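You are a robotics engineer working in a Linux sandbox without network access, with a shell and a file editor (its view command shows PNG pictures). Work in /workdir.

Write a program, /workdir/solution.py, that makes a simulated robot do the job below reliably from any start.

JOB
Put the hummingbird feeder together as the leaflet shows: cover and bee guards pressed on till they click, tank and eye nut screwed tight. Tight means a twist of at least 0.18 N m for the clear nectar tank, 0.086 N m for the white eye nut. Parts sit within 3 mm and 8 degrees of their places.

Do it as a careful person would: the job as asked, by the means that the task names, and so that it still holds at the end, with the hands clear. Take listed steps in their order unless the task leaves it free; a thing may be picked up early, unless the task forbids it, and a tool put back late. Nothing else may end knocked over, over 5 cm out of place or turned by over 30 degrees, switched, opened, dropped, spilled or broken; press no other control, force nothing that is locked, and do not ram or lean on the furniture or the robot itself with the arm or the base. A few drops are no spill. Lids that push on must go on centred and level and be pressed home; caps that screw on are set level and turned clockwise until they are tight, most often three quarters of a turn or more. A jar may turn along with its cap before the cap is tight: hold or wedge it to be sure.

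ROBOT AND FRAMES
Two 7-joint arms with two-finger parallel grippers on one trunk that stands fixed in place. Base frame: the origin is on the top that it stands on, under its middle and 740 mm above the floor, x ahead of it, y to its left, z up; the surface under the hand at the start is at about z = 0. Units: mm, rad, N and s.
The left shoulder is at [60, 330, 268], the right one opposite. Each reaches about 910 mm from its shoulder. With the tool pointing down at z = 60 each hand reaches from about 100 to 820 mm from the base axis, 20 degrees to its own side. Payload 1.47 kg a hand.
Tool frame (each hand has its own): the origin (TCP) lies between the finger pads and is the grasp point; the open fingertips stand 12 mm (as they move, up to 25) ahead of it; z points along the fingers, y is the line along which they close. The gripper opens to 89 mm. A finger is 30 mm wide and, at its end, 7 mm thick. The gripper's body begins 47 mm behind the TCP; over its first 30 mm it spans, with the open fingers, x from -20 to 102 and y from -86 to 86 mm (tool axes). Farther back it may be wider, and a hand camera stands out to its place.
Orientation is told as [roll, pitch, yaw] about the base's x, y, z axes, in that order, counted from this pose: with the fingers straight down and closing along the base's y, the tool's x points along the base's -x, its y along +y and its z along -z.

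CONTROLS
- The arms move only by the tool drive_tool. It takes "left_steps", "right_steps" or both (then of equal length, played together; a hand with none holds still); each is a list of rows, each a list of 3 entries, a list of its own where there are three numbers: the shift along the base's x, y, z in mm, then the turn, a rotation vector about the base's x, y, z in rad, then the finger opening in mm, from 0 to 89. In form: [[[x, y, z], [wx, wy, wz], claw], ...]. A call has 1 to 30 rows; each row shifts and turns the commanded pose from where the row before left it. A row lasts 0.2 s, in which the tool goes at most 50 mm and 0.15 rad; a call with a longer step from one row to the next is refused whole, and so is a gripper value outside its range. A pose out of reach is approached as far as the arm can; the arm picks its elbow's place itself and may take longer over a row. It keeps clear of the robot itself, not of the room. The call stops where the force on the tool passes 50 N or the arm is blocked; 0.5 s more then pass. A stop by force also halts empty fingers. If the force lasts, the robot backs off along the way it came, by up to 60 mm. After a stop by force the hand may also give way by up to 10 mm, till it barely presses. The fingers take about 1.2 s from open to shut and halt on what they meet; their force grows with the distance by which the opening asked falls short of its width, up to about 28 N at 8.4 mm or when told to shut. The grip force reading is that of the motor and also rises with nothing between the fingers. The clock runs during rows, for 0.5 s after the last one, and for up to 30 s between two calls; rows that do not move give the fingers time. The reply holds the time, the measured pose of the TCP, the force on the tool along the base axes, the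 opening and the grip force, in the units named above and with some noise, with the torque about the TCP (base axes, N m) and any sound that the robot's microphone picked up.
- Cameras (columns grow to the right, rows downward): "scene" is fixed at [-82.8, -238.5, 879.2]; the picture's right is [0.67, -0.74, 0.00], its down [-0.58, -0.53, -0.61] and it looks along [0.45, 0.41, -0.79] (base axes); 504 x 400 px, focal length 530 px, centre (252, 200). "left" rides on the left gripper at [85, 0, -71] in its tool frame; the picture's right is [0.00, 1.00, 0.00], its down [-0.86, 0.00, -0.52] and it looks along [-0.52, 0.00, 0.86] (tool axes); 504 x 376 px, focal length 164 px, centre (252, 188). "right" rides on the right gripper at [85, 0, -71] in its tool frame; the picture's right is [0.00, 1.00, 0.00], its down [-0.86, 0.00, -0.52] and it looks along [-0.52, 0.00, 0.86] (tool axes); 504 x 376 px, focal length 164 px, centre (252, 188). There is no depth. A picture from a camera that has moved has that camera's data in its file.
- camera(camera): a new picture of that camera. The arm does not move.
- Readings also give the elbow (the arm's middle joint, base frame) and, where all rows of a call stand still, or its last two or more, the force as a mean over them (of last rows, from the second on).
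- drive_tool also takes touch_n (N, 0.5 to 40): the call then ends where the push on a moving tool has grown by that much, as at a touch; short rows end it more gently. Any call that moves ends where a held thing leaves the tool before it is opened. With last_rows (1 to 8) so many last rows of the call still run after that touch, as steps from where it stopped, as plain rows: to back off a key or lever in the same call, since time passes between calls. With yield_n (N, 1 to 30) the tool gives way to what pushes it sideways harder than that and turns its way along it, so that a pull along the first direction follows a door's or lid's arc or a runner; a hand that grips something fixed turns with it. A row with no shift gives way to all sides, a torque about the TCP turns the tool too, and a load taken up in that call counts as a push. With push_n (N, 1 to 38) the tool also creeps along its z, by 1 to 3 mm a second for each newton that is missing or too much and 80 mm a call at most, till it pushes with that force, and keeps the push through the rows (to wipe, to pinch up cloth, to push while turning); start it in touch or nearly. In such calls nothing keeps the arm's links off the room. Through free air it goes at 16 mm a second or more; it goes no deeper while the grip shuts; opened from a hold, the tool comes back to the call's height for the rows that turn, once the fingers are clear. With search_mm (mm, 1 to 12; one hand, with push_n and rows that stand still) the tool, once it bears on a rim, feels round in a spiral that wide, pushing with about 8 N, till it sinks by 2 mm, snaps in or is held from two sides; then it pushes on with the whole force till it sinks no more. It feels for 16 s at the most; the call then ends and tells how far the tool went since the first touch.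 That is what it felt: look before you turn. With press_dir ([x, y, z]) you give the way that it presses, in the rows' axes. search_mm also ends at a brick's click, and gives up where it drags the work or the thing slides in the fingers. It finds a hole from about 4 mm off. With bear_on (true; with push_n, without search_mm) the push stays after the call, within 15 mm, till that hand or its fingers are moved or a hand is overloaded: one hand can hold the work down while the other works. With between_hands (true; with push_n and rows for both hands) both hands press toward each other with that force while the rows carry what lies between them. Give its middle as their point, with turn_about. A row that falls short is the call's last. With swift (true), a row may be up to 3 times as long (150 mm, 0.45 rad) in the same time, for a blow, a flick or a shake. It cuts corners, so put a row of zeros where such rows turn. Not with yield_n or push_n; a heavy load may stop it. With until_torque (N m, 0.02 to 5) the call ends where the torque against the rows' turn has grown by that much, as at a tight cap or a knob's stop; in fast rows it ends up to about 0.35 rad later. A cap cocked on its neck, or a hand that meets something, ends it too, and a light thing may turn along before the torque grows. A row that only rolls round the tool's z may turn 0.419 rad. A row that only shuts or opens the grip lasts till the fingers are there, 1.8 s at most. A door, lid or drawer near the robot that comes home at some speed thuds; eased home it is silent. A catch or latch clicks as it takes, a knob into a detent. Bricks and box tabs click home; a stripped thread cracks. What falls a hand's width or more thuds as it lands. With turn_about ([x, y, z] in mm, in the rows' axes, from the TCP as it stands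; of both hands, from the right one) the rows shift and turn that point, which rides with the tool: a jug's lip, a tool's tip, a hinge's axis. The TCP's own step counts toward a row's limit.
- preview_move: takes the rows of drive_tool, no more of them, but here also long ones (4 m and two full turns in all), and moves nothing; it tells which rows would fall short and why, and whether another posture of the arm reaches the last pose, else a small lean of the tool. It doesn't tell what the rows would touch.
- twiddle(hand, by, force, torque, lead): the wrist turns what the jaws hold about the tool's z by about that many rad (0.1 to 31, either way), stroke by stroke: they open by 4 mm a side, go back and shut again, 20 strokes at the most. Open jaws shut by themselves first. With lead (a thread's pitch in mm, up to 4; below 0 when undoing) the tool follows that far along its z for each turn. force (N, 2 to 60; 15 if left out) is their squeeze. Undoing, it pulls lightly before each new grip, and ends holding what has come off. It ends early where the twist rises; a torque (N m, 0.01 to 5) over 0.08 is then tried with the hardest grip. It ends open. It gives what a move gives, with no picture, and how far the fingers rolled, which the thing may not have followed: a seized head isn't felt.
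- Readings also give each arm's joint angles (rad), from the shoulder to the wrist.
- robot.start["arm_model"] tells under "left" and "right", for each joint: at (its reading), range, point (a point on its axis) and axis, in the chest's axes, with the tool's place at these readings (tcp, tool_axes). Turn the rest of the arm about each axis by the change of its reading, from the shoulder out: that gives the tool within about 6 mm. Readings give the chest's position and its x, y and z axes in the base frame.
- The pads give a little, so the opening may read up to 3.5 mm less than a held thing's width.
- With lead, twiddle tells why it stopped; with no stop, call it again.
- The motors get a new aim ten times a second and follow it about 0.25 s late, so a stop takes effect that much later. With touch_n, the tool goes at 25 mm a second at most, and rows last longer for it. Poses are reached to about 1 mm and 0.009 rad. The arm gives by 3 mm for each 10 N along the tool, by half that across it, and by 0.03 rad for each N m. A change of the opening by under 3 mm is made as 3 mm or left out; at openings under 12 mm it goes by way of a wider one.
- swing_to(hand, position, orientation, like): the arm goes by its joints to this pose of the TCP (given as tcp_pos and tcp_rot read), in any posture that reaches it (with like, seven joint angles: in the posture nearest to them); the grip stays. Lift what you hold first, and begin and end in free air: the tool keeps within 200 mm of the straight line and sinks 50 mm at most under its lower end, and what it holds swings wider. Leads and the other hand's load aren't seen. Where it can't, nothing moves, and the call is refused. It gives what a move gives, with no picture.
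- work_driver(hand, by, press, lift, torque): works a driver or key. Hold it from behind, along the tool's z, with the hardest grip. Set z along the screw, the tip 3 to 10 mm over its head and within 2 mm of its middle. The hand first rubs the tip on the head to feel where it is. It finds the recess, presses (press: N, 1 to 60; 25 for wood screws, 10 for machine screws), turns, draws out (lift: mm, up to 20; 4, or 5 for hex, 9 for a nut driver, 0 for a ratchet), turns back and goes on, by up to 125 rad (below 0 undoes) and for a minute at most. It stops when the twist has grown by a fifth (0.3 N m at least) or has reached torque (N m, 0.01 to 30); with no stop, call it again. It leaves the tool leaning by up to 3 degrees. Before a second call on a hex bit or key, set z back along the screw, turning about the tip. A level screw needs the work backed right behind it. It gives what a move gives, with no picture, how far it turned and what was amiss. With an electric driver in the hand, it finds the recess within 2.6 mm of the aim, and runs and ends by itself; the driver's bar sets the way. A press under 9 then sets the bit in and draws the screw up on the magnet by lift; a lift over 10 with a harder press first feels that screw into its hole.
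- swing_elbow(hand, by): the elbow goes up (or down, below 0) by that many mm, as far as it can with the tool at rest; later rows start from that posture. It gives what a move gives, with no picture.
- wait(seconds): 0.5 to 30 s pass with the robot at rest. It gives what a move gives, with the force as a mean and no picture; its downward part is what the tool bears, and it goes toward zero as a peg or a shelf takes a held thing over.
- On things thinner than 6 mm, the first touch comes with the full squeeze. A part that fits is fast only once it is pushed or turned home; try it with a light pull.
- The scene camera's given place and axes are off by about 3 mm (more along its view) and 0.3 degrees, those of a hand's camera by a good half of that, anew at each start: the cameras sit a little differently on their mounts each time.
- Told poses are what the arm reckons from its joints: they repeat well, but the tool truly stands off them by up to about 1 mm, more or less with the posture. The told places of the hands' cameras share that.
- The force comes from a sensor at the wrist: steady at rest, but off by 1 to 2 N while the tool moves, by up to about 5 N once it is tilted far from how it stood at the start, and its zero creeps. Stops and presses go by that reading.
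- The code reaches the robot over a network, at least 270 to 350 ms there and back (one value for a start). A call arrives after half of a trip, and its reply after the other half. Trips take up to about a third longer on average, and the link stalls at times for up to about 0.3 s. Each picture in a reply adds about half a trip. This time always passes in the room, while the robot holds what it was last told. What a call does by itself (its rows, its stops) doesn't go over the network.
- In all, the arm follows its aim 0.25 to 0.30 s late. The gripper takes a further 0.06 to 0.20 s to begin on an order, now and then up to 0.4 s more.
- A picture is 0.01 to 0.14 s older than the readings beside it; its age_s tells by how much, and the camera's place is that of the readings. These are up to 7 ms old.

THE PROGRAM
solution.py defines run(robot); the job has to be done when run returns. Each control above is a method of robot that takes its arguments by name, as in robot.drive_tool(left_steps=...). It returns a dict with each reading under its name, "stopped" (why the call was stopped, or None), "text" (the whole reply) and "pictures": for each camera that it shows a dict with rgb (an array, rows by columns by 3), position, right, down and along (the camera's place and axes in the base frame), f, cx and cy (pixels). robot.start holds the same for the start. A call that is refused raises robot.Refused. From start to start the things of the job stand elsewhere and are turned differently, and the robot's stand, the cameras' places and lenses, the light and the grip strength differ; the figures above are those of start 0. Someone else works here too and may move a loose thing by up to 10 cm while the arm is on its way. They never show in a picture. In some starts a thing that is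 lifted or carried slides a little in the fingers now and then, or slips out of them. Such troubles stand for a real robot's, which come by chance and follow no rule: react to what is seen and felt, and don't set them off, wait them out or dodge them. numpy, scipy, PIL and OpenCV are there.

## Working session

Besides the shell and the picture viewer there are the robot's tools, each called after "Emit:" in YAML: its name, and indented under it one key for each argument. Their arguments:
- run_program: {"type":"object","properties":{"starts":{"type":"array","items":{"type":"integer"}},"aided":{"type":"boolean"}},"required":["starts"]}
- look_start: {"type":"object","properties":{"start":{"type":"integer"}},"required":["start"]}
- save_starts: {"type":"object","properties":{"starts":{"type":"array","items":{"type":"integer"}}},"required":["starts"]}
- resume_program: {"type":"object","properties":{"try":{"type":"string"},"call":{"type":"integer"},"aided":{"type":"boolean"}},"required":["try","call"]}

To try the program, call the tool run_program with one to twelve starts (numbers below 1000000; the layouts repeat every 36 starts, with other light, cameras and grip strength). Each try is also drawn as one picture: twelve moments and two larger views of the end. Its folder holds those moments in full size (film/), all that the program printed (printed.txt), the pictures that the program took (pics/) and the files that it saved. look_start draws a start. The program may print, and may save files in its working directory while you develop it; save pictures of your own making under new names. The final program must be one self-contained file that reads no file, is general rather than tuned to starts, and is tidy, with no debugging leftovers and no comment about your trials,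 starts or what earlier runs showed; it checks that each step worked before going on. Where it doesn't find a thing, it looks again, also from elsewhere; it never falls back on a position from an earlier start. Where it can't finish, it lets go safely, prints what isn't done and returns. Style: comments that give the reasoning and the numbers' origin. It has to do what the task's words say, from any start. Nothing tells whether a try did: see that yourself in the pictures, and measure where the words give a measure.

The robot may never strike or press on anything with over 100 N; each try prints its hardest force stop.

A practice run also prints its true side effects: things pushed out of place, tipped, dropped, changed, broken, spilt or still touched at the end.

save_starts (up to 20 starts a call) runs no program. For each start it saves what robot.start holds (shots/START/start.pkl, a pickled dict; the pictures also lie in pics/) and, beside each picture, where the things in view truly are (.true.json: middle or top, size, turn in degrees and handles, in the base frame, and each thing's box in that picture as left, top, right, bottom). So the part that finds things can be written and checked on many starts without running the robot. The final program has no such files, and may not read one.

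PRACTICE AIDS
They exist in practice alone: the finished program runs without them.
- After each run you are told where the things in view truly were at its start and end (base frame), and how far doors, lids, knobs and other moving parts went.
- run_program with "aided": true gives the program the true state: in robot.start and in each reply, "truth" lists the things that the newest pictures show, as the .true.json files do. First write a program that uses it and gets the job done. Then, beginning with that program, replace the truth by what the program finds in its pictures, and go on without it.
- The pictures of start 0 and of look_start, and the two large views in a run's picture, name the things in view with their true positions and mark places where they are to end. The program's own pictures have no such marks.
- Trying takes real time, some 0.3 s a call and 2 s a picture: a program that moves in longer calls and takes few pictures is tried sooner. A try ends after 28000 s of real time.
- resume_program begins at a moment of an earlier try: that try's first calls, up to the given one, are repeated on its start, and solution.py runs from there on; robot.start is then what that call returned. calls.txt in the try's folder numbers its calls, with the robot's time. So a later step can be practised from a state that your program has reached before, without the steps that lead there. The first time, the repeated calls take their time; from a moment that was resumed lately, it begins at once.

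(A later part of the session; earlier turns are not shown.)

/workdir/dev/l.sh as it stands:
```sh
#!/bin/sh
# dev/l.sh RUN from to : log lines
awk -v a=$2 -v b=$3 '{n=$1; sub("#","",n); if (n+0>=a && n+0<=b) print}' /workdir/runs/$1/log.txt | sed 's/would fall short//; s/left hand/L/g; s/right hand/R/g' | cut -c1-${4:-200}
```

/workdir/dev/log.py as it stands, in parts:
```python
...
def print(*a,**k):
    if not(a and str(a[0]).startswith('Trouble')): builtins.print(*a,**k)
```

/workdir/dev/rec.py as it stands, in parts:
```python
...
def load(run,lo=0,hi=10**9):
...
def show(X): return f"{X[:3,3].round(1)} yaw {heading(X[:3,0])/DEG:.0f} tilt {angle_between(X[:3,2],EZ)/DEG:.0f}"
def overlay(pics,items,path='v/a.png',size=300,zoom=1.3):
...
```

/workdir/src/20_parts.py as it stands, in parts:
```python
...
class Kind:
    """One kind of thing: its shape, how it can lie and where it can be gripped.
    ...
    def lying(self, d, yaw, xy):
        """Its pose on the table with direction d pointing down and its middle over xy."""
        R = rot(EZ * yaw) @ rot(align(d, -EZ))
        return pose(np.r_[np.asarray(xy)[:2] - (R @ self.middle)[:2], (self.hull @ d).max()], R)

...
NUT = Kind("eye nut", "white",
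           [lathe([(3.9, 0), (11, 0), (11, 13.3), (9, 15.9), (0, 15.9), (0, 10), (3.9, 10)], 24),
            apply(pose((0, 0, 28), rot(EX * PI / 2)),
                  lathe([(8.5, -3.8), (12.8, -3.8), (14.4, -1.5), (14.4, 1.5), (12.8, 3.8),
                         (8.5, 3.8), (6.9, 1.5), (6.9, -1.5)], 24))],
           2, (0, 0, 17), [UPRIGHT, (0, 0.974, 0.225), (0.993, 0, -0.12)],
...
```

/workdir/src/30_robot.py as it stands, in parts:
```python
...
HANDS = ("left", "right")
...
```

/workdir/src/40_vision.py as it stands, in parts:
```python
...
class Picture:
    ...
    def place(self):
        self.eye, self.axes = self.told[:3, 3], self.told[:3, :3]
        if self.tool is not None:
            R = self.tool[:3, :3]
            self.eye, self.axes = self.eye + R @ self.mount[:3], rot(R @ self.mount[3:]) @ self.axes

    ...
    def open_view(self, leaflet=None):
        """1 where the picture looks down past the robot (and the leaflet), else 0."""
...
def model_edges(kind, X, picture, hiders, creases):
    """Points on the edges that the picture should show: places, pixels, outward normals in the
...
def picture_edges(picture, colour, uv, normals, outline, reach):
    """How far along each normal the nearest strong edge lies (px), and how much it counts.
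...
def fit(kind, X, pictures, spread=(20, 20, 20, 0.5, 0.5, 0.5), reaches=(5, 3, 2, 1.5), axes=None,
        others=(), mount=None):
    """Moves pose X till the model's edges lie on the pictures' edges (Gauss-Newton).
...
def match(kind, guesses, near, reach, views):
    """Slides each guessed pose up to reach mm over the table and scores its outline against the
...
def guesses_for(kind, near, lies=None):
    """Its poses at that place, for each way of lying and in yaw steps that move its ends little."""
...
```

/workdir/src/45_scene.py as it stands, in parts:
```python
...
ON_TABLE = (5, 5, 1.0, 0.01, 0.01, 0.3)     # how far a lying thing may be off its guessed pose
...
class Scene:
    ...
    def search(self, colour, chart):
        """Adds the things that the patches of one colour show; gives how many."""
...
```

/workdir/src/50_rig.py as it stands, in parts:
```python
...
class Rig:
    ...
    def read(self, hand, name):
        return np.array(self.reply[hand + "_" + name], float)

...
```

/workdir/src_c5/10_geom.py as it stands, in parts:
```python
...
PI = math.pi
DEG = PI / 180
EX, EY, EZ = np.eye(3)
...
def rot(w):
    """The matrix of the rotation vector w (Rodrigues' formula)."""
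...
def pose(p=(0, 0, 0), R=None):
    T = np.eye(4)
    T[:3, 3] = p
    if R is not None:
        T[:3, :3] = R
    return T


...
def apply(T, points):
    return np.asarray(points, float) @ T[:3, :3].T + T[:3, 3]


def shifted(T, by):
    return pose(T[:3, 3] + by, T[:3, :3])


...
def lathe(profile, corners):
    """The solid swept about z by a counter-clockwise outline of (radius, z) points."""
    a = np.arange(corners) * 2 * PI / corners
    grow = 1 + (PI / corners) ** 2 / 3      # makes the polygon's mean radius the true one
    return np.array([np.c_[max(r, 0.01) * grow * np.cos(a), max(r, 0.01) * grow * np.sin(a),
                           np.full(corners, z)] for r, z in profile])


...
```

```bash
cd /workdir && awk '{n=$1; sub("#","",n); if (n+0>=691) print}' runs/031_start14/notes.txt | grep -v "feeder cov\|feeder rain" | cut -c1-150 | head -90
```

```text
#691 1435s seated ant moat [-0.47  1.1   0.4 ] 0.80 0.90 0.87
#691 1435s ===== eye nut try 1
#691 1442s plan eye nut [94.4 48.4 14.1] yaw 81.5 tilt 101.6 right Spot cost 1.08 w 22.0 lean 3>2 to [355.  15.  14.]
#696 1453s inspect eye nut True [95.1 48.5 15. ] yaw 79.4 tilt 101.3 (0.74, 0.83, 2) 22
#696 1456s plan eye nut [95.1 48.5 15. ] yaw 79.4 tilt 101.3 left Spot cost 8.17 w 22.0 lean 26>58 to [396.  36.  13.]
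#706 1483s inspect eye nut True [93.2 46.4 10.7] yaw 80.7 tilt 99.9 (0.76, 0.8, 2) 22
#706 1489s plan eye nut [93.2 46.4 10.7] yaw 80.7 tilt 99.9 right Spot cost 1.68 w 22.0 lean 2>6 to [ 362. -490.   14.]
#718 1524s inspect eye nut True [94.4 48.3 14.4] yaw 79.4 tilt 99.8 (0.83, 1.0, 2) 22
#718 1528s plan eye nut [94.4 48.3 14.4] yaw 79.4 tilt 99.8 left Spot cost 8.17 w 22.0 lean 25>58 to [396.  36.  15.]
#729 1554s inspect eye nut True [93.2 46.5 10.7] yaw 80.4 tilt 99.8 (0.78, 0.83, 2) 22
#729 1558s plan eye nut [93.2 46.5 10.7] yaw 80.4 tilt 99.8 right Spot cost 1.67 w 22.0 lean 5>2 to [ 398. -510.   14.]
#742 1593s inspect eye nut True [94.1 48.3 13.5] yaw 78.8 tilt 100.5 (0.7, 0.81, 2) 22
#742 1595s plan eye nut [94.1 48.3 13.5] yaw 78.8 tilt 100.5 left Spot cost 8.28 w 22.0 lean 25>58 to [396.  36.  15.]
#753 1622s inspect eye nut True [93.4 46.6 10.8] yaw 80.4 tilt 100.2 (0.78, 0.8, 2) 22
#753 1632s plan eye nut [93.4 46.6 10.8] yaw 80.4 tilt 100.2 right Spot cost 1.68 w 22.0 lean 5>2 to [385.  25.  14.]
#765 1667s inspect eye nut True [94.3 48.1 14.4] yaw 79.4 tilt 100.1 (0.81, 0.94, 2) 22
#765 1670s plan eye nut [94.3 48.1 14.4] yaw 79.4 tilt 100.1 left Spot cost 8.19 w 22.0 lean 25>58 to [396.  36.  15.]
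#776 1695s inspect eye nut True [93.1 46.3 10.2] yaw 80.2 tilt 99.7 (0.76, 0.82, 2) 22
#776 1695s TROUBLE the eye nut could not be taken
#776 1695s ===== eye nut try 2
#776 1699s plan eye nut [93.1 46.3 10.2] yaw 80.2 tilt 99.7 right Spot cost 1.75 w 22.0 lean 5>2 to [355.  15.  14.]
#788 1731s inspect eye nut True [94.6 48.2 13.6] yaw 79.0 tilt 100.5 (0.67, 0.81, 2) 22
#788 1733s plan eye nut [94.6 48.2 13.6] yaw 79.0 tilt 100.5 left Spot cost 8.20 w 22.0 lean 26>58 to [396.  36.  15.]
#798 1758s inspect eye nut True [93.4 46.3 10.7] yaw 80.2 tilt 99.8 (0.76, 0.82, 2) 22
#798 1762s plan eye nut [93.4 46.3 10.7] yaw 80.2 tilt 99.8 right Spot cost 1.68 w 22.0 lean 2>6 to [325. -15.  14.]
#810 1796s inspect eye nut True [94.5 47.9 13.9] yaw 78.7 tilt 99.7 (0.84, 0.99, 2) 22
#810 1798s plan eye nut [94.5 47.9 13.9] yaw 78.7 tilt 99.7 left Spot cost 8.21 w 22.0 lean 25>58 to [396.  36.  15.]
#820 1826s inspect eye nut True [93.  46.4 10.6] yaw 80.7 tilt 101.3 (0.78, 0.82, 2) 22
#820 1829s plan eye nut [93.  46.4 10.6] yaw 80.7 tilt 101.3 right Spot cost 1.69 w 22.0 lean 4>2 to [ 398. -510.   14.]
#832 1864s inspect eye nut True [94.2 48.1 13.7] yaw 79.4 tilt 100.8 (0.78, 0.85, 2) 22
#832 1866s plan eye nut [94.2 48.1 13.7] yaw 79.4 tilt 100.8 left Spot cost 8.23 w 22.0 lean 26>58 to [396.  36.  13.]
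#843 1889s inspect eye nut True [93.3 46.4 10.8] yaw 80.3 tilt 100.2 (0.78, 0.8, 2) 22
#843 1893s plan eye nut [93.3 46.4 10.8] yaw 80.3 tilt 100.2 right Spot cost 1.70 w 22.0 lean 3>6 to [ 362. -490.   14.]
#855 1927s inspect eye nut True [94.3 48.1 14.6] yaw 79.4 tilt 99.7 (0.82, 0.99, 2) 22
#855 1930s plan eye nut [94.3 48.1 14.6] yaw 79.4 tilt 99.7 left Spot cost 8.16 w 22.0 lean 25>58 to [396.  36.  15.]
#866 1955s inspect eye nut True [93.3 46.3 10.8] yaw 80.8 tilt 101.1 (0.77, 0.83, 2) 22
#866 1955s TROUBLE the eye nut could not be taken
#866 1955s ===== eye nut try 3
#866 1958s plan eye nut [93.3 46.3 10.8] yaw 80.8 tilt 101.1 right Spot cost 1.66 w 22.0 lean 4>2 to [ 398. -510.   14.]
#884 2003s inspect eye nut True [94.5 47.9 13.8] yaw 78.7 tilt 100.9 (0.73, 0.83, 2) 22
#884 2005s plan eye nut [94.5 47.9 13.8] yaw 78.7 tilt 100.9 left Spot cost 8.24 w 22.0 lean 26>58 to [396.  36.  15.]
#894 2032s inspect eye nut True [93.2 46.5 10.5] yaw 80.9 tilt 100.1 (0.76, 0.82, 2) 22
#894 2035s plan eye nut [93.2 46.5 10.5] yaw 80.9 tilt 100.1 right Spot cost 1.66 w 22.0 lean 5>2 to [385.  25.  14.]
#906 2066s inspect eye nut True [94.2 48.  14.5] yaw 78.8 tilt 100.3 (0.8, 0.96, 2) 22
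#906 2069s plan eye nut [94.2 48.  14.5] yaw 78.8 tilt 100.3 left Spot cost 8.24 w 22.0 lean 25>58 to [396.  36.  15.]
#917 2092s inspect eye nut True [93.3 46.6 10.9] yaw 80.4 tilt 99.9 (0.78, 0.81, 2) 22
#917 2096s plan eye nut [93.3 46.6 10.9] yaw 80.4 tilt 99.9 right Spot cost 1.67 w 22.0 lean 2>6 to [415.  55.  14.]
#928 2127s inspect eye nut True [94.4 48.4 14.4] yaw 79.1 tilt 99.6 (0.79, 0.91, 2) 22
#928 2130s plan eye nut [94.4 48.4 14.4] yaw 79.1 tilt 99.6 left Spot cost 8.18 w 22.0 lean 25>58 to [396.  36.  15.]
#938 2152s inspect eye nut True [93.3 46.5 10.9] yaw 80.2 tilt 99.5 (0.77, 0.82, 2) 22
#938 2154s plan eye nut [93.3 46.5 10.9] yaw 80.2 tilt 99.5 left Spot cost 8.04 w 22.0 lean 24>58 to [396.  36.  13.]
#942 2160s TROUBLE the left hand can't get at the eye nut
#942 2160s ===== eye nut try 4
#942 2163s plan eye nut [93.3 46.5 10.9] yaw 80.2 tilt 99.5 right Spot cost 1.64 w 22.0 lean 2>6 to [ 362. -490.   14.]
#954 2192s inspect eye nut True [94.5 48.2 13.9] yaw 79.2 tilt 99.6 (0.84, 0.98, 2) 22
#954 2198s plan eye nut [94.5 48.2 13.9] yaw 79.2 tilt 99.6 right Spot cost 1.20 w 22.0 lean 5>2 to [415.  55.  14.]
#968 2227s held eye nut [10.13 -0.16 -8.  ] [ 0.01  7.46 -0.37] moved 1.94 found 0.25 0.74
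#976 2240s ===== eye nut try 5
#976 2242s plan perch [ 465.4 -310.8   12.1] yaw -71.8 tilt 20.6 right Spot cost 2.90 w 13.0 lean 30>30 to [ 428. -573.   12.]
#983 2266s inspect perch True [ 467.4 -298.7   28.6] yaw -70.2 tilt 3.6 (0.62, 0.89, 2) 21
#983 2270s plan perch [ 467.4 -298.7   28.6] yaw -70.2 tilt 3.6 right Spot cost 5.18 w 5.2 lean 22>12 to [ 330. -570.   18.]
#998 2300s held perch [ 1.76 -0.31 -3.25] [ 0.48  6.29 -1.19] moved 2.15 found 0.71 0.89
#1006 2314s plan perch [ 416.7 -155.5   28.8] yaw 109.7 tilt 3.1 right Spot cost 4.34 w 5.2 lean 23>12 to [ 430. -670.   17.]
#1013 2332s inspect perch True [ 417.2 -156.6   28.4] yaw 110.7 tilt 4.1 (0.69, 0.94, 2) 21
#1013 2335s plan perch [ 417.2 -156.6   28.4] yaw 110.7 tilt 4.1 right Spot cost 4.43 w 5.2 lean 21>12 to [ 430. -670.   17.]
#1031 2369s held perch [ 2.36 -0.31 -2.68] [-1.35  0.83 -1.24] moved 1.08 found 0.72 0.77
#1039 2385s plan eye nut [415.2  54.9  16.5] yaw -44.8 tilt 103.1 right Spot cost 4.07 w 29.0 lean 51>41 to [343.   3.   2.]
#1046 2403s inspect eye nut True [415.7  54.8  15.9] yaw -44.1 tilt 102.3 (0.82, 0.9, 2) 21
#1046 2407s plan eye nut [415.7  54.8  15.9] yaw -44.1 tilt 102.3 right Spot cost 4.06 w 29.0 lean 50>41 to [343.   3.   2.]
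#1057 2428s held eye nut [ 0.61  0.18 -0.76] [-0.49 -4.    2.25] moved 0.92 found 0.61 0.64
#1065 2442s ===== eye nut try 6
#1065 2442s plan eye nut [343.4   3.5   3.8] yaw 135.0 tilt 11.9 right Seat cost 0.56 w 29.0 lean 12>0 to [ 442. -228.  188.]
#1070 2448s inspect eye nut True [343.2   2.4   1.7] yaw 124.3 tilt 0.3 (0.73, 0.79, 2) 21
#1070 2448s plan eye nut [343.2   2.4   1.7] yaw 124.3 tilt 0.3 right Seat cost 0.49 w 29.0 lean 0>0 to [ 442. -228.  188.]
#1082 2466s held eye nut [ 2.33 -0.45  2.63] [-0.59 -6.95 -1.47] moved 4.15 found 0.51 0.73
#1082 2466s SLIP
#1087 2477s held eye nut [-0.98  0.06  0.61] [ 0.38 -0.08 -0.53] moved 0.47 found 0.70 0.72
#1091 2485s ===== eye nut try 7
#1091 2485s plan eye nut [380.7 119.4   0.5] yaw -30.0 tilt 0.1 right Seat cost 0.49 w 29.0 lean 0>0 to [ 441. -228.  188.]
#1096 2490s inspect eye nut True [380.9 120.3   2.7] yaw -31.1 tilt 0.3 (0.77, 0.89, 2) 21
#1096 2490s plan eye nut [380.9 120.3   2.7] yaw -31.1 tilt 0.3 right Seat cost 0.49 w 29.0 lean 0>0 to [ 441. -228.  188.]
#1109 2509s held eye nut [ 1.7  -0.29  3.9 ] [-0.49 -7.41 -0.92] moved 4.57 found 0.47 0.69
#1109 2509s SLIP
#1114 2519s held eye nut [-0.17 -0.27 -0.51] [ 0.06  0.32 -0.31] moved 0.68 found 0.70 0.69
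#1118 2526s ===== eye nut try 8
#1118 2526s plan eye nut [379.6 119.8   0.1] yaw -29.9 tilt 0.1 right Seat cost 0.49 w 29.0 lean 0>0 to [ 441. -228.  188.]
#1123 2531s inspect eye nut True [379.9 121.1   2.8] yaw 149.3 tilt 0.6 (0.78, 0.81, 2) 21
#1123 2531s plan eye nut [379.9 121.1   2.8] yaw 149.3 tilt 0.6 right Seat cost 0.49 w 29.0 lean 1>0 to [ 441. -228.  188.]
#1137 2550s held eye nut [ 2.24 -0.51  3.43] [-0.28 -8.56  0.18] moved 4.62 found 0.46 0.80
#1137 2550s SLIP
```

```bash
cd /workdir && dev/l.sh 031_start14 691 720 170 | grep -v " cam \|pre . $"; echo; dev/l.sh 031_start10 617 640 190 | grep -v " cam \|pre . $"
```

```text
#691 1435s feeder rain hat [ 441.9 -227.5  136.6] yaw -164.0 tilt 0.7 0.86
#691 1435s seated ant moat [-0.47  1.1   0.4 ] 0.80 0.90 0.87
#691 1435s ===== eye nut try 1
#691 1442s plan eye nut [94.4 48.4 14.1] yaw 81.5 tilt 101.6 right Spot cost 1.08 w 22.0 lean 3>2 to [355.  15.  14.]
693 dri r 14  p [89.9, 124.9, 78.6] r [ 0.01 -0.05  2.99] F [-0.7, 0.8, -1.9] Tz 0.01 op 88.3 sw 10 q7 1.773 
695 dri r 2  p [77.5, 50.7, 80.5] r [-0.   -0.06  3.  ] F [-1.0, 0.9, -1.8] Tz 0.0 op 88.3 sw -2 q7 1.525 
#696 1453s inspect eye nut True [95.1 48.5 15. ] yaw 79.4 tilt 101.3 (0.74, 0.83, 2) 22
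#696 1456s plan eye nut [95.1 48.5 15. ] yaw 79.4 tilt 101.3 left Spot cost 8.17 w 22.0 lean 26>58 to [396.  36.  13.]
698 dri r 30  p [326.4, -626.0, 349.5] r [ 0.   -0.01  2.17] F [-0.7, 0.6, -2.0] Tz -0.01 op 88.3 sw 14 q7 0.291 
699 dri r 2  p [260.6, -675.6, 349.8] r [-0.   -0.01  2.1 ] F [-0.6, 0.4, -1.9] Tz -0.01 op 88.3 sw 17 q7 0.188 
701 dri l 30  p [219.6, 324.8, 440.9] r [-0.09 -0.05  1.75] F [0.1, -0.5, 0.3] Tz 0.03 op 88.7 sw 51 q7 -1.669 
702 dri l 22  p [140.6, 17.6, 81.2] r [ 0.    0.01 -2.06] F [0.3, -0.4, 0.8] Tz 0.02 op 88.7 sw 97 q7 1.428 
703 swi l 0 {'by': 400} p [140.4, 17.8, 81.6] r [ 0.    0.   -2.06] F [0.3, -0.1, 0.6] Tz 0.02 op 88.7 sw 12 q7 2.138 ['L out of reach, approached as far as the arm can: 
705 dri l 2  p [75.0, 52.4, 80.5] r [ 0.   -0.   -2.05] F [0.0, -0.2, 0.4] Tz 0.01 op 88.7 sw 22 q7 2.19 
#706 1483s inspect eye nut True [93.2 46.4 10.7] yaw 80.7 tilt 99.9 (0.76, 0.8, 2) 22
#706 1489s plan eye nut [93.2 46.4 10.7] yaw 80.7 tilt 99.9 right Spot cost 1.68 w 22.0 lean 2>6 to [ 362. -490.   14.]
708 dri l 30  p [265.5, 286.8, 257.5] r [-0.21  0.1   1.98] F [0.3, -0.5, 0.3] Tz 0.02 op 88.7 sw -49 q7 -0.445 
709 dri l 30  p [144.8, 497.0, 329.7] r [-0.08  0.    2.94] F [0.3, -0.3, 0.3] Tz 0.01 op 88.7 sw -97 q7 -0.293 
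710 dri l 30  p [-69.9, 684.2, 352.9] r [-0.   -0.   -1.38] F [-0.2, 0.1, 0.6] Tz 0.02 op 88.7 sw -84 q7 0.674 
711 dri l 2  p [-77.6, 705.3, 350.8] r [-0.01 -0.   -1.22] F [0.2, -0.4, 0.1] Tz 0.02 op 88.7 sw -80 q7 0.792 
712 swi l 0 {'by': 400} p [-77.4, 705.4, 350.4] r [-0.   -0.   -1.22] F [0.2, -0.1, 0.4] Tz 0.01 op 88.7 sw -14 q7 0.157 ['L out of reach, approached as far as the arm ca
714 dri r 30  p [203.7, 20.4, 349.6] r [ 0.01 -0.04 -0.42] F [-1.1, 1.0, -2.2] Tz -0.02 op 88.3 sw -5 q7 -1.576 
715 dri r 8  p [149.5, 36.2, 136.5] r [ 0.   -0.04 -0.17] F [-0.9, 0.8, -2.0] Tz -0.01 op 88.3 sw -3 q7 -1.642 
717 dri r 2  p [66.8, 50.3, 136.4] r [-0.   -0.05 -0.16] F [-0.9, 0.8, -1.8] Tz 0.0 op 88.3 sw -5 q7 -1.44 
#718 1524s inspect eye nut True [94.4 48.3 14.4] yaw 79.4 tilt 99.8 (0.83, 1.0, 2) 22
#718 1528s plan eye nut [94.4 48.3 14.4] yaw 79.4 tilt 99.8 left Spot cost 8.17 w 22.0 lean 25>58 to [396.  36.  15.]
720 dri r 30  p [439.3, -439.7, 349.7] r [ 0.01 -0.   -3.  ] F [-1.0, 0.8, -1.9] Tz 0.0 op 88.3 sw 10 q7 -0.304 

#617 1312s feeder covered basin [537.   64.7  16.6] yaw 113.8 tilt 0.0 0.64
#617 1312s feeder again [537.   64.6  16.6] yaw 90.4 tilt 0.0 0.87
#617 1312s seated tank [-0.21 -0.68  0.19] 0.24 0.87 0.68
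#617 1312s ===== rain hat try 1
#617 1314s plan rain hat [ 848.4 -162.     4.5] yaw 0.3 tilt 0.7 right Spot cost 2.00 w 24.0 lean 30>30 to [ 400. -100.    0.]
619 dri l 30  p [260.6, 676.4, 350.1] r [-0.01  0.   -2.09] F [0.2, -0.8, -0.1] Tz 0.0 op 88.8 sw -7 q7 0.089 
621 dri r 19  p [734.0, -130.0, 90.7] r [ 0.01  0.53 -2.87] F [0.2, 0.4, 0.8] Tz 0.0 op 88.4 sw 2 q7 0.192 
624 dri r 3  p [808.0, -171.6, 91.2] r [ 0.01  0.53 -2.87] F [0.5, 0.3, 0.7] Tz 0.01 op 88.4 sw 7 q7 0.024 
#625 1330s inspect rain hat True [ 846.8 -157.1   -1.7] yaw -0.1 tilt 0.2 (0.94, 1.0, 2) 19
#625 1332s plan rain hat [ 846.8 -157.1   -1.7] yaw -0.1 tilt 0.2 right Spot cost 1.81 w 24.0 lean 30>30 to [ 400. -100.    0.]
626 dri r 1  p [808.0, -172.4, 91.2] r [ 0.01  0.53 -2.87] F [-0.2, 0.6, 0.9] Tz -0.03 op 35.6 sw 6 q7 0.028 
627 dri r 1  p [829.2, -161.8, 64.1] r [ 0.01  0.53 -2.88] F [0.3, 0.2, 2.2] Tz 0.02 op 35.6 sw 6 q7 0.042 
628 dri r 1  p [825.5, -162.4, 54.7] r [-0.01  0.52 -2.88] F [-0.1, 0.4, 0.7] Tz -0.01 op 35.6 sw 7 q7 0.033 
#628 1337s TROUBLE the R did not arrive (out of reach)
#628 1337s ===== rain hat try 2
#628 1340s plan rain hat [ 846.8 -157.1   -1.7] yaw -0.1 tilt 0.2 right Spot cost 1.81 w 24.0 lean 30>30 to [ 400. -100.    0.]
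630 dri r 4  p [733.4, -125.5, 85.0] r [ 0.01  0.53 -2.88] F [0.3, 0.5, 0.9] Tz 0.0 op 88.4 sw 2 q7 0.195 
633 dri r 3  p [807.0, -166.4, 85.2] r [ 0.01  0.53 -2.88] F [0.2, 0.4, 0.8] Tz 0.01 op 88.4 sw 6 q7 0.044 
#634 1347s inspect rain hat True [ 846.8 -157.1   -1.5] yaw -0.3 tilt 0.2 (0.94, 1.0, 2) 19
#634 1349s plan rain hat [ 846.8 -157.1   -1.5] yaw -0.3 tilt 0.2 right Spot cost 1.81 w 24.0 lean 30>30 to [ 400. -100.    0.]
635 dri r 1  p [806.8, -167.1, 85.2] r [ 0.01  0.53 -2.88] F [0.2, 0.5, 0.7] Tz -0.01 op 36.0 sw 6 q7 0.042 
636 dri r 1  p [828.7, -161.5, 64.2] r [ 0.    0.53 -2.88] F [0.5, 0.7, 2.4] Tz -0.02 op 36.0 sw 6 q7 0.033 
637 dri r 1  p [825.9, -162.4, 55.1] r [ 0.    0.52 -2.89] F [0.0, 0.2, 1.1] Tz 0.02 op 36.0 sw 6 q7 0.045 
#637 1355s TROUBLE the R did not arrive (out of reach)
#637 1355s ===== rain hat try 3
#637 1356s plan rain hat [ 846.8 -157.1   -1.5] yaw -0.3 tilt 0.2 right Spot cost 1.81 w 24.0 lean 30>30 to [ 400. -100.    0.]
639 dri r 4  p [733.3, -125.4, 85.4] r [-0.01  0.53 -2.88] F [0.0, 0.3, 0.6] Tz 0.0 op 88.8 sw 2 q7 0.182 
```

```bash
cd /workdir && cat > /tmp/t.py <<'E'
exec(open('/workdir/dev/rec.py').read())
w,P=load('031_start14',1090,1110); print(list(P))
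ps=list(P.values())
X=NUT.lying(NUT.lies[0],-31.1*DEG,(380.9,120.3))
for h in HANDS: w.rig.mounts[h][:]=0
import re
m=[l for l in open('/workdir/runs/031_start14/notes.txt') if 'mount' in l]; print(m)
w.rig.mounts['right'][:]=np.array(re.search(r'\[(.*?)\]',m[0])[1].split(),float)/(1,1,1,1000,1000,1000)
for p in ps: p.place()
for sp in (1,.3,.05):
    Y,f=fit(NUT,X,ps[:2],(5,5,sp,.01*sp,.01*sp,.3),(3,2,1.5)); print(sp,show(Y),f)
a=overlay(ps[:2],[(NUT,Y)],None)
T=ps[-1].tool; G=None
# nominal grasp: ring centre between the pads
b=[]
for p in ps[-2:]:
    im=cv2.resize(p.rgb[150:330,162:342].astype(np.uint8),(300,300),interpolation=cv2.INTER_CUBIC)[...,::-1]; b.append(im)
cv2.imwrite('v/a.png',np.concatenate([a]+b,1))
E
python3 /tmp/t.py
```

```text
[1094, 1096, 1107, 1109]
['#53 93s mount right [ 2.2   0.92  1.47  1.71 -1.49 -0.87] 0.86 5 [ 444.2 -224.7    0. ] yaw 2.3 tilt 0.0\n']
1 [380.9 120.3   2.6] yaw -31 tilt 0 0.88
0.3 [380.8 120.3   0.7] yaw -32 tilt 0 0.7567567567567568
0.05 [380.9 120.4  -0. ] yaw -32 tilt 0 0.7397260273972602
```

View /workdir/v/a.png

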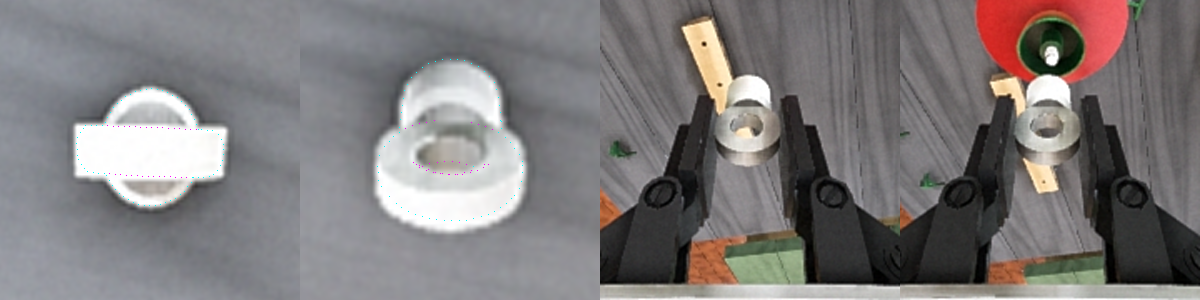

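```bash
cd /workdir && grep -h "held eye\|inspect eye" runs/031_start{1,7,10,11}/notes.txt runs/028_start5/notes.txt | cut -c1-130; dev/l.sh 031_start10 627 628 400 | cut -c100-; python3 - <<'E'
import pickle
f=open('/workdir/runs/031_start10/record.pkl','rb'); pickle.load(f)
for n in range(1,629):
    c,r=pickle.load(f)
    if n in (627,628): print(r['text'][:330].replace('\n',' | '), r['right_joint angles'])
E
```

```text
#673 1333s inspect eye nut True [213.5 379.4  17.7] yaw -171.2 tilt 101.2 (0.72, 0.95, 2) 19
#704 1405s held eye nut [ 4.01  0.33 -6.53] [-0.19 -3.65  0.67] moved 1.87 found 0.29 0.36
#718 1438s inspect eye nut True [298.7 139.5   0.5] yaw 94.3 tilt 0.4 (0.54, 0.94, 2) 19
#741 1503s held eye nut [ 2.56 -0.14 -2.78] [-0.3  -1.16  1.02] moved 0.44 found 0.84 0.88
#797 1610s inspect eye nut True [263.8 193.4  17. ] yaw -113.2 tilt 101.2 (0.64, 0.78, 2) 19
#812 1636s held eye nut [-0.42 -0.07  0.29] [-0.16  6.93 -0.01] moved 1.64 found 0.43 0.77
#831 1671s inspect eye nut True [434.6 183.9   0.6] yaw 55.3 tilt 1.1 (0.64, 0.85, 2) 19
#843 1695s held eye nut [ 1.51 -0.1  -2.07] [ 0.46 -1.23  0.36] moved 0.41 found 0.71 0.75
#720 1560s inspect eye nut True [233.1 406.8  15.9] yaw -178.7 tilt 101.5 (0.74, 0.94, 2) 21
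#745 1614s held eye nut [-0.23 -0.14  0.2 ] [-0.15 -1.24  0.81] moved 0.30 found 0.74 0.76
#757 1634s inspect eye nut True [ 440.6 -299.9    1. ] yaw 89.1 tilt 0.6 (0.73, 0.91, 2) 21
#768 1654s held eye nut [ 1.87  0.04 -1.16] [-0.34 -1.74  0.58] moved 0.79 found 0.82 0.83
#735 1658s inspect eye nut True [613.5 183.9  14.7] yaw -125.3 tilt 101.2 (0.57, 0.97, 2) 19
#753 1700s held eye nut [ 0.99 -0.09 -2.97] [ 0.07 -3.9   1.05] moved 2.17 found 0.53 0.56
#766 1728s inspect eye nut True [310.9 -40.4  14.8] yaw -150.0 tilt 101.3 (0.79, 0.73, 2) 19
#780 1761s held eye nut [ 1.13 -0.12  2.76] [-0.12 -8.38  0.11] moved 2.98 found 0.48 0.59
#789 1781s inspect eye nut True [600.1 306.5   0.7] yaw -4.1 tilt 0.9 (0.58, 0.85, 2) 19
#801 1807s held eye nut [ 3.49 -0.25 -6.95] [ 0.35  4.49 -0.44] moved 2.34 found 0.72 0.82
#755 1483s inspect eye nut True [158.2 192.   14.1] yaw 158.2 tilt 100.6 (0.78, 0.71, 2) 19
#769 1521s held eye nut [1.03 0.71 1.99] [ 0.13 -6.48 -0.55] moved 2.67 found 0.42 0.76
#778 1540s inspect eye nut True [559.9 260.3   0.9] yaw 170.8 tilt 0.6 (0.76, 0.95, 2) 19
#790 1565s held eye nut [ 3.44  0.09 -4.47] [0.06 0.74 1.04] moved 0.72 found 0.72 0.80
#872 1298s inspect eye nut True [237.6 689.   14.6] yaw 124.6 tilt 100.3 (0.77, 0.95, 2) 19
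#888 1320s held eye nut [ 4.54 -0.51 -4.46] [ 0.47  6.81 -1.26] moved 1.45 found 0.56 0.60
#901 1337s inspect eye nut True [100.2 742.    0.6] yaw 10.8 tilt 0.6 (0.48, 0.9, 2) 19
#913 1361s held eye nut [ 2.29 -0.1  -2.69] [-0.94 -2.36  2.16] moved 0.67 found 0.72 0.76
7 0.042 
 q7 0.033 


30>30 to [ 400. -100.    0.]
clock: 1091.3 | left_tcp_pos: [260.6, 676.3, 350.0] | left_tcp_rot: [-0.007, 0.002, -2.091] | left_contact_force: [0.3, -0.7, 0.3] | left_ft_torque: [0.1, 0.04, 0.01] | left_opening: 88.8 | left_finger_force: 0.1 | left_joint angles: [-0.672, -0.279, -0.312, 1.963, -0.093, 1.443, 0.089] | left_elbow: [24.0, 322.1, 563.2] | right_tcp_pos: [829.2,  [0.124, 1.012, 0.129, 1.199, -0.173, 0.408, 0.042]
clock: 1092.4 | left_tcp_pos: [260.5, 676.4, 350.0] | left_tcp_rot: [-0.007, 0.002, -2.091] | left_contact_force: [0.3, -0.7, 0.1] | left_ft_torque: [0.09, 0.04, 0.0] | left_opening: 88.8 | left_finger_force: 0.0 | left_joint angles: [-0.672, -0.279, -0.312, 1.963, -0.093, 1.443, 0.089] | left_elbow: [24.0, 322.1, 563.2] | right_tcp_pos: [825.5,  [0.113, 1.019, 0.141, 1.21, -0.166, 0.401, 0.033]
```

```bash
cd /workdir && cat > dev/nutfit.py <<'E'
exec(open('/workdir/dev/rec.py').read())
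import re
def notes(run): return open(f'/workdir/runs/{run}/notes.txt').read().split('\n')
sets=[]
for run in ['031_start14','031_start1','031_start7','031_start10','031_start11']:
    N=notes(run); ins=[l for l in N if 'inspect eye nut True' in l]
    ins=[l for l in ins if float(l.split('tilt')[1].split()[0])<5][:2]+[l for l in ins if float(l.split('tilt')[1].split()[0])>90][-1:]
    ns=[int(l.split()[0][1:]) for l in ins]
    w,P=load(run,min(ns)-8,max(ns)); cal=set()
    for l in N:
        if ' mount ' in l: h=l.split()[3]; cal.add(h); w.rig.mounts[h][:]=np.array(re.search(r'\[(.*?)\]',l)[1].split(),float)/(1,1,1,1000,1000,1000)
    for l,n in zip(ins,ns):
        ps=[P[k] for k in sorted(P) if k<=n][-2:]
        for p in ps: p.place()
        if not ps[0].mount.any(): continue
        p=np.array(re.search(r'\[(.*?)\]',l)[1].split(),float); yaw=float(l.split('yaw')[1].split()[0])*DEG; up=float(l.split('tilt')[1].split()[0])<5
        G=[shifted(X,(p-X[:3,3])*(1,1,0)) for X in guesses_for(NUT,p,[NUT.lies[0]] if up else NUT.lies[1:])]
        best=max((fit(NUT,X,ps,ON_TABLE,(3,2,1.5)) for s,X in match(NUT,G,apply(G[0],NUT.middle),20,[(q,q.open_view()) for q in ps])[:3]),key=lambda r:r[1])
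        sets.append([ps,best[0],up]); print(run,n,show(best[0]),round(best[1],2))
    del P
pickle.dump(sets,open('/tmp/nutsets.pkl','wb'))
E
python3 dev/nutfit.py; cat > /tmp/t.py <<'E'
exec(open('/workdir/dev/rec.py').read())
sets=pickle.load(open('/tmp/nutsets.pkl','rb'))
def make(v):
    r,h,rt,ht,ro,ri,t,zc=v
    return Kind('eye nut','white',[lathe([(3.9,0),(r,0),(r,h),(rt,ht),(0,ht),(0,10),(3.9,10)],24),apply(pose((0,0,zc),rot(EX*PI/2)),lathe([(ri,-t),(ro,-t),(ro,t),(ri,t)],24))],2,(0,0,17),NUT.lies)
def score(k,keep=False):
    tot=0
    for s in sets:
        ps,X,up=s; X=shifted(X,-apply(X,k.hull)[:,2].min()*EZ)
        X,f=fit(k,X,ps,(5,5,.15,.003 if up else .03,.003 if up else .03,.3),(2,1.5))
        if keep: s[1]=X
        for p in ps:
            _,uv,nm,o=model_edges(k,X,p,[],False); off,w=picture_edges(p,'white',uv,nm,o,2); tot+=(w*np.minimum(off**2,1.5)).sum()/w.sum()
    return tot/len(sets)/2
print('old',score(NUT))
v=np.array([11,13.3,9,15.9,14.6,7,3.9,28.5]); best=score(make(v),True)
for step in (.6,.6,.3,.3,.15):
    for i in range(8):
        for d in (step,-step):
            u=v.copy(); u[i]+=d; s=score(make(u))
            if s<best: best,v=s,u; break
    best=score(make(v),True); print(step,v,best)
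k=make(v); cv2.imwrite('v/a.png',np.concatenate([np.concatenate([overlay(s[0],[(k,s[1])],None,240) for s in sets[j:j+3]],1) for j in (0,3,6)],0))
E
python3 /tmp/t.py
```

```text
031_start14 1070 [343.2   2.5   2. ] yaw 125 tilt 0 0.82
031_start14 1096 [380.9 120.4   2.6] yaw 149 tilt 0 0.88
031_start14 1046 [415.9  54.8  15.4] yaw 136 tilt 102 0.88
031_start1 718 [298.5 139.6   0.5] yaw 94 tilt 0 0.93
031_start1 831 [434.6 183.9   0.6] yaw 55 tilt 1 0.86
031_start1 797 [264.  193.3  17.7] yaw -113 tilt 102 0.8
031_start7 757 [ 440.6 -299.9    0.9] yaw 89 tilt 1 0.92
031_start7 720 [233.1 407.1  15.2] yaw -179 tilt 103 1.0
031_start10 789 [600.2 306.4   0.7] yaw -4 tilt 1 0.85
031_start10 766 [310.8 -40.2  14.2] yaw -150 tilt 101 0.74
031_start11 778 [559.8 260.4   0.9] yaw -9 tilt 1 0.95
031_start11 755 [157.5 191.4  16.7] yaw 160 tilt 102 0.66
old 0.4073816487437969
0.6 [11.  13.9  9.  15.9 14.6  6.4  4.5 27.9] 0.14166832609936356
0.6 [11.  14.5  9.  16.5 14.6  6.4  4.5 27.9] 0.14089755846186797
0.3 [11.  14.5  9.  16.5 14.6  6.7  4.2 28.2] 0.10627373216752038
0.3 [11.  14.2  8.7 16.2 14.6  6.7  4.2 28.2] 0.10184523159687155
0.15 [11.15 14.35  8.7  16.35 14.75  6.85  4.2  28.05] 0.09057512141097952Traceback (most recent call last):
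  File "/tmp/t.py", line 23, in <module>
    k=make(v); cv2.imwrite('v/a.png',np.concatenate([np.concatenate([overlay(s[0],[(k,s[1])],None,240) for s in sets[j:j+3]],1) for j in (0,3,6)],0))
                                     ~~~~~~~~~~~~~~^^^^^^^^^^^^^^^^^^^^^^^^^^^^^^^^^^^^^^^^^^^^^^^^^^^^^^^^^^^^^^^^^^^^^^^^^^^^^^^^^^^^^^^^^^^^^^^^^
ValueError: all the input array dimensions except for the concatenation axis must match exactly, but along dimension 1, the array at index 0 has size 1440 and the array at index 2 has size 1200
```

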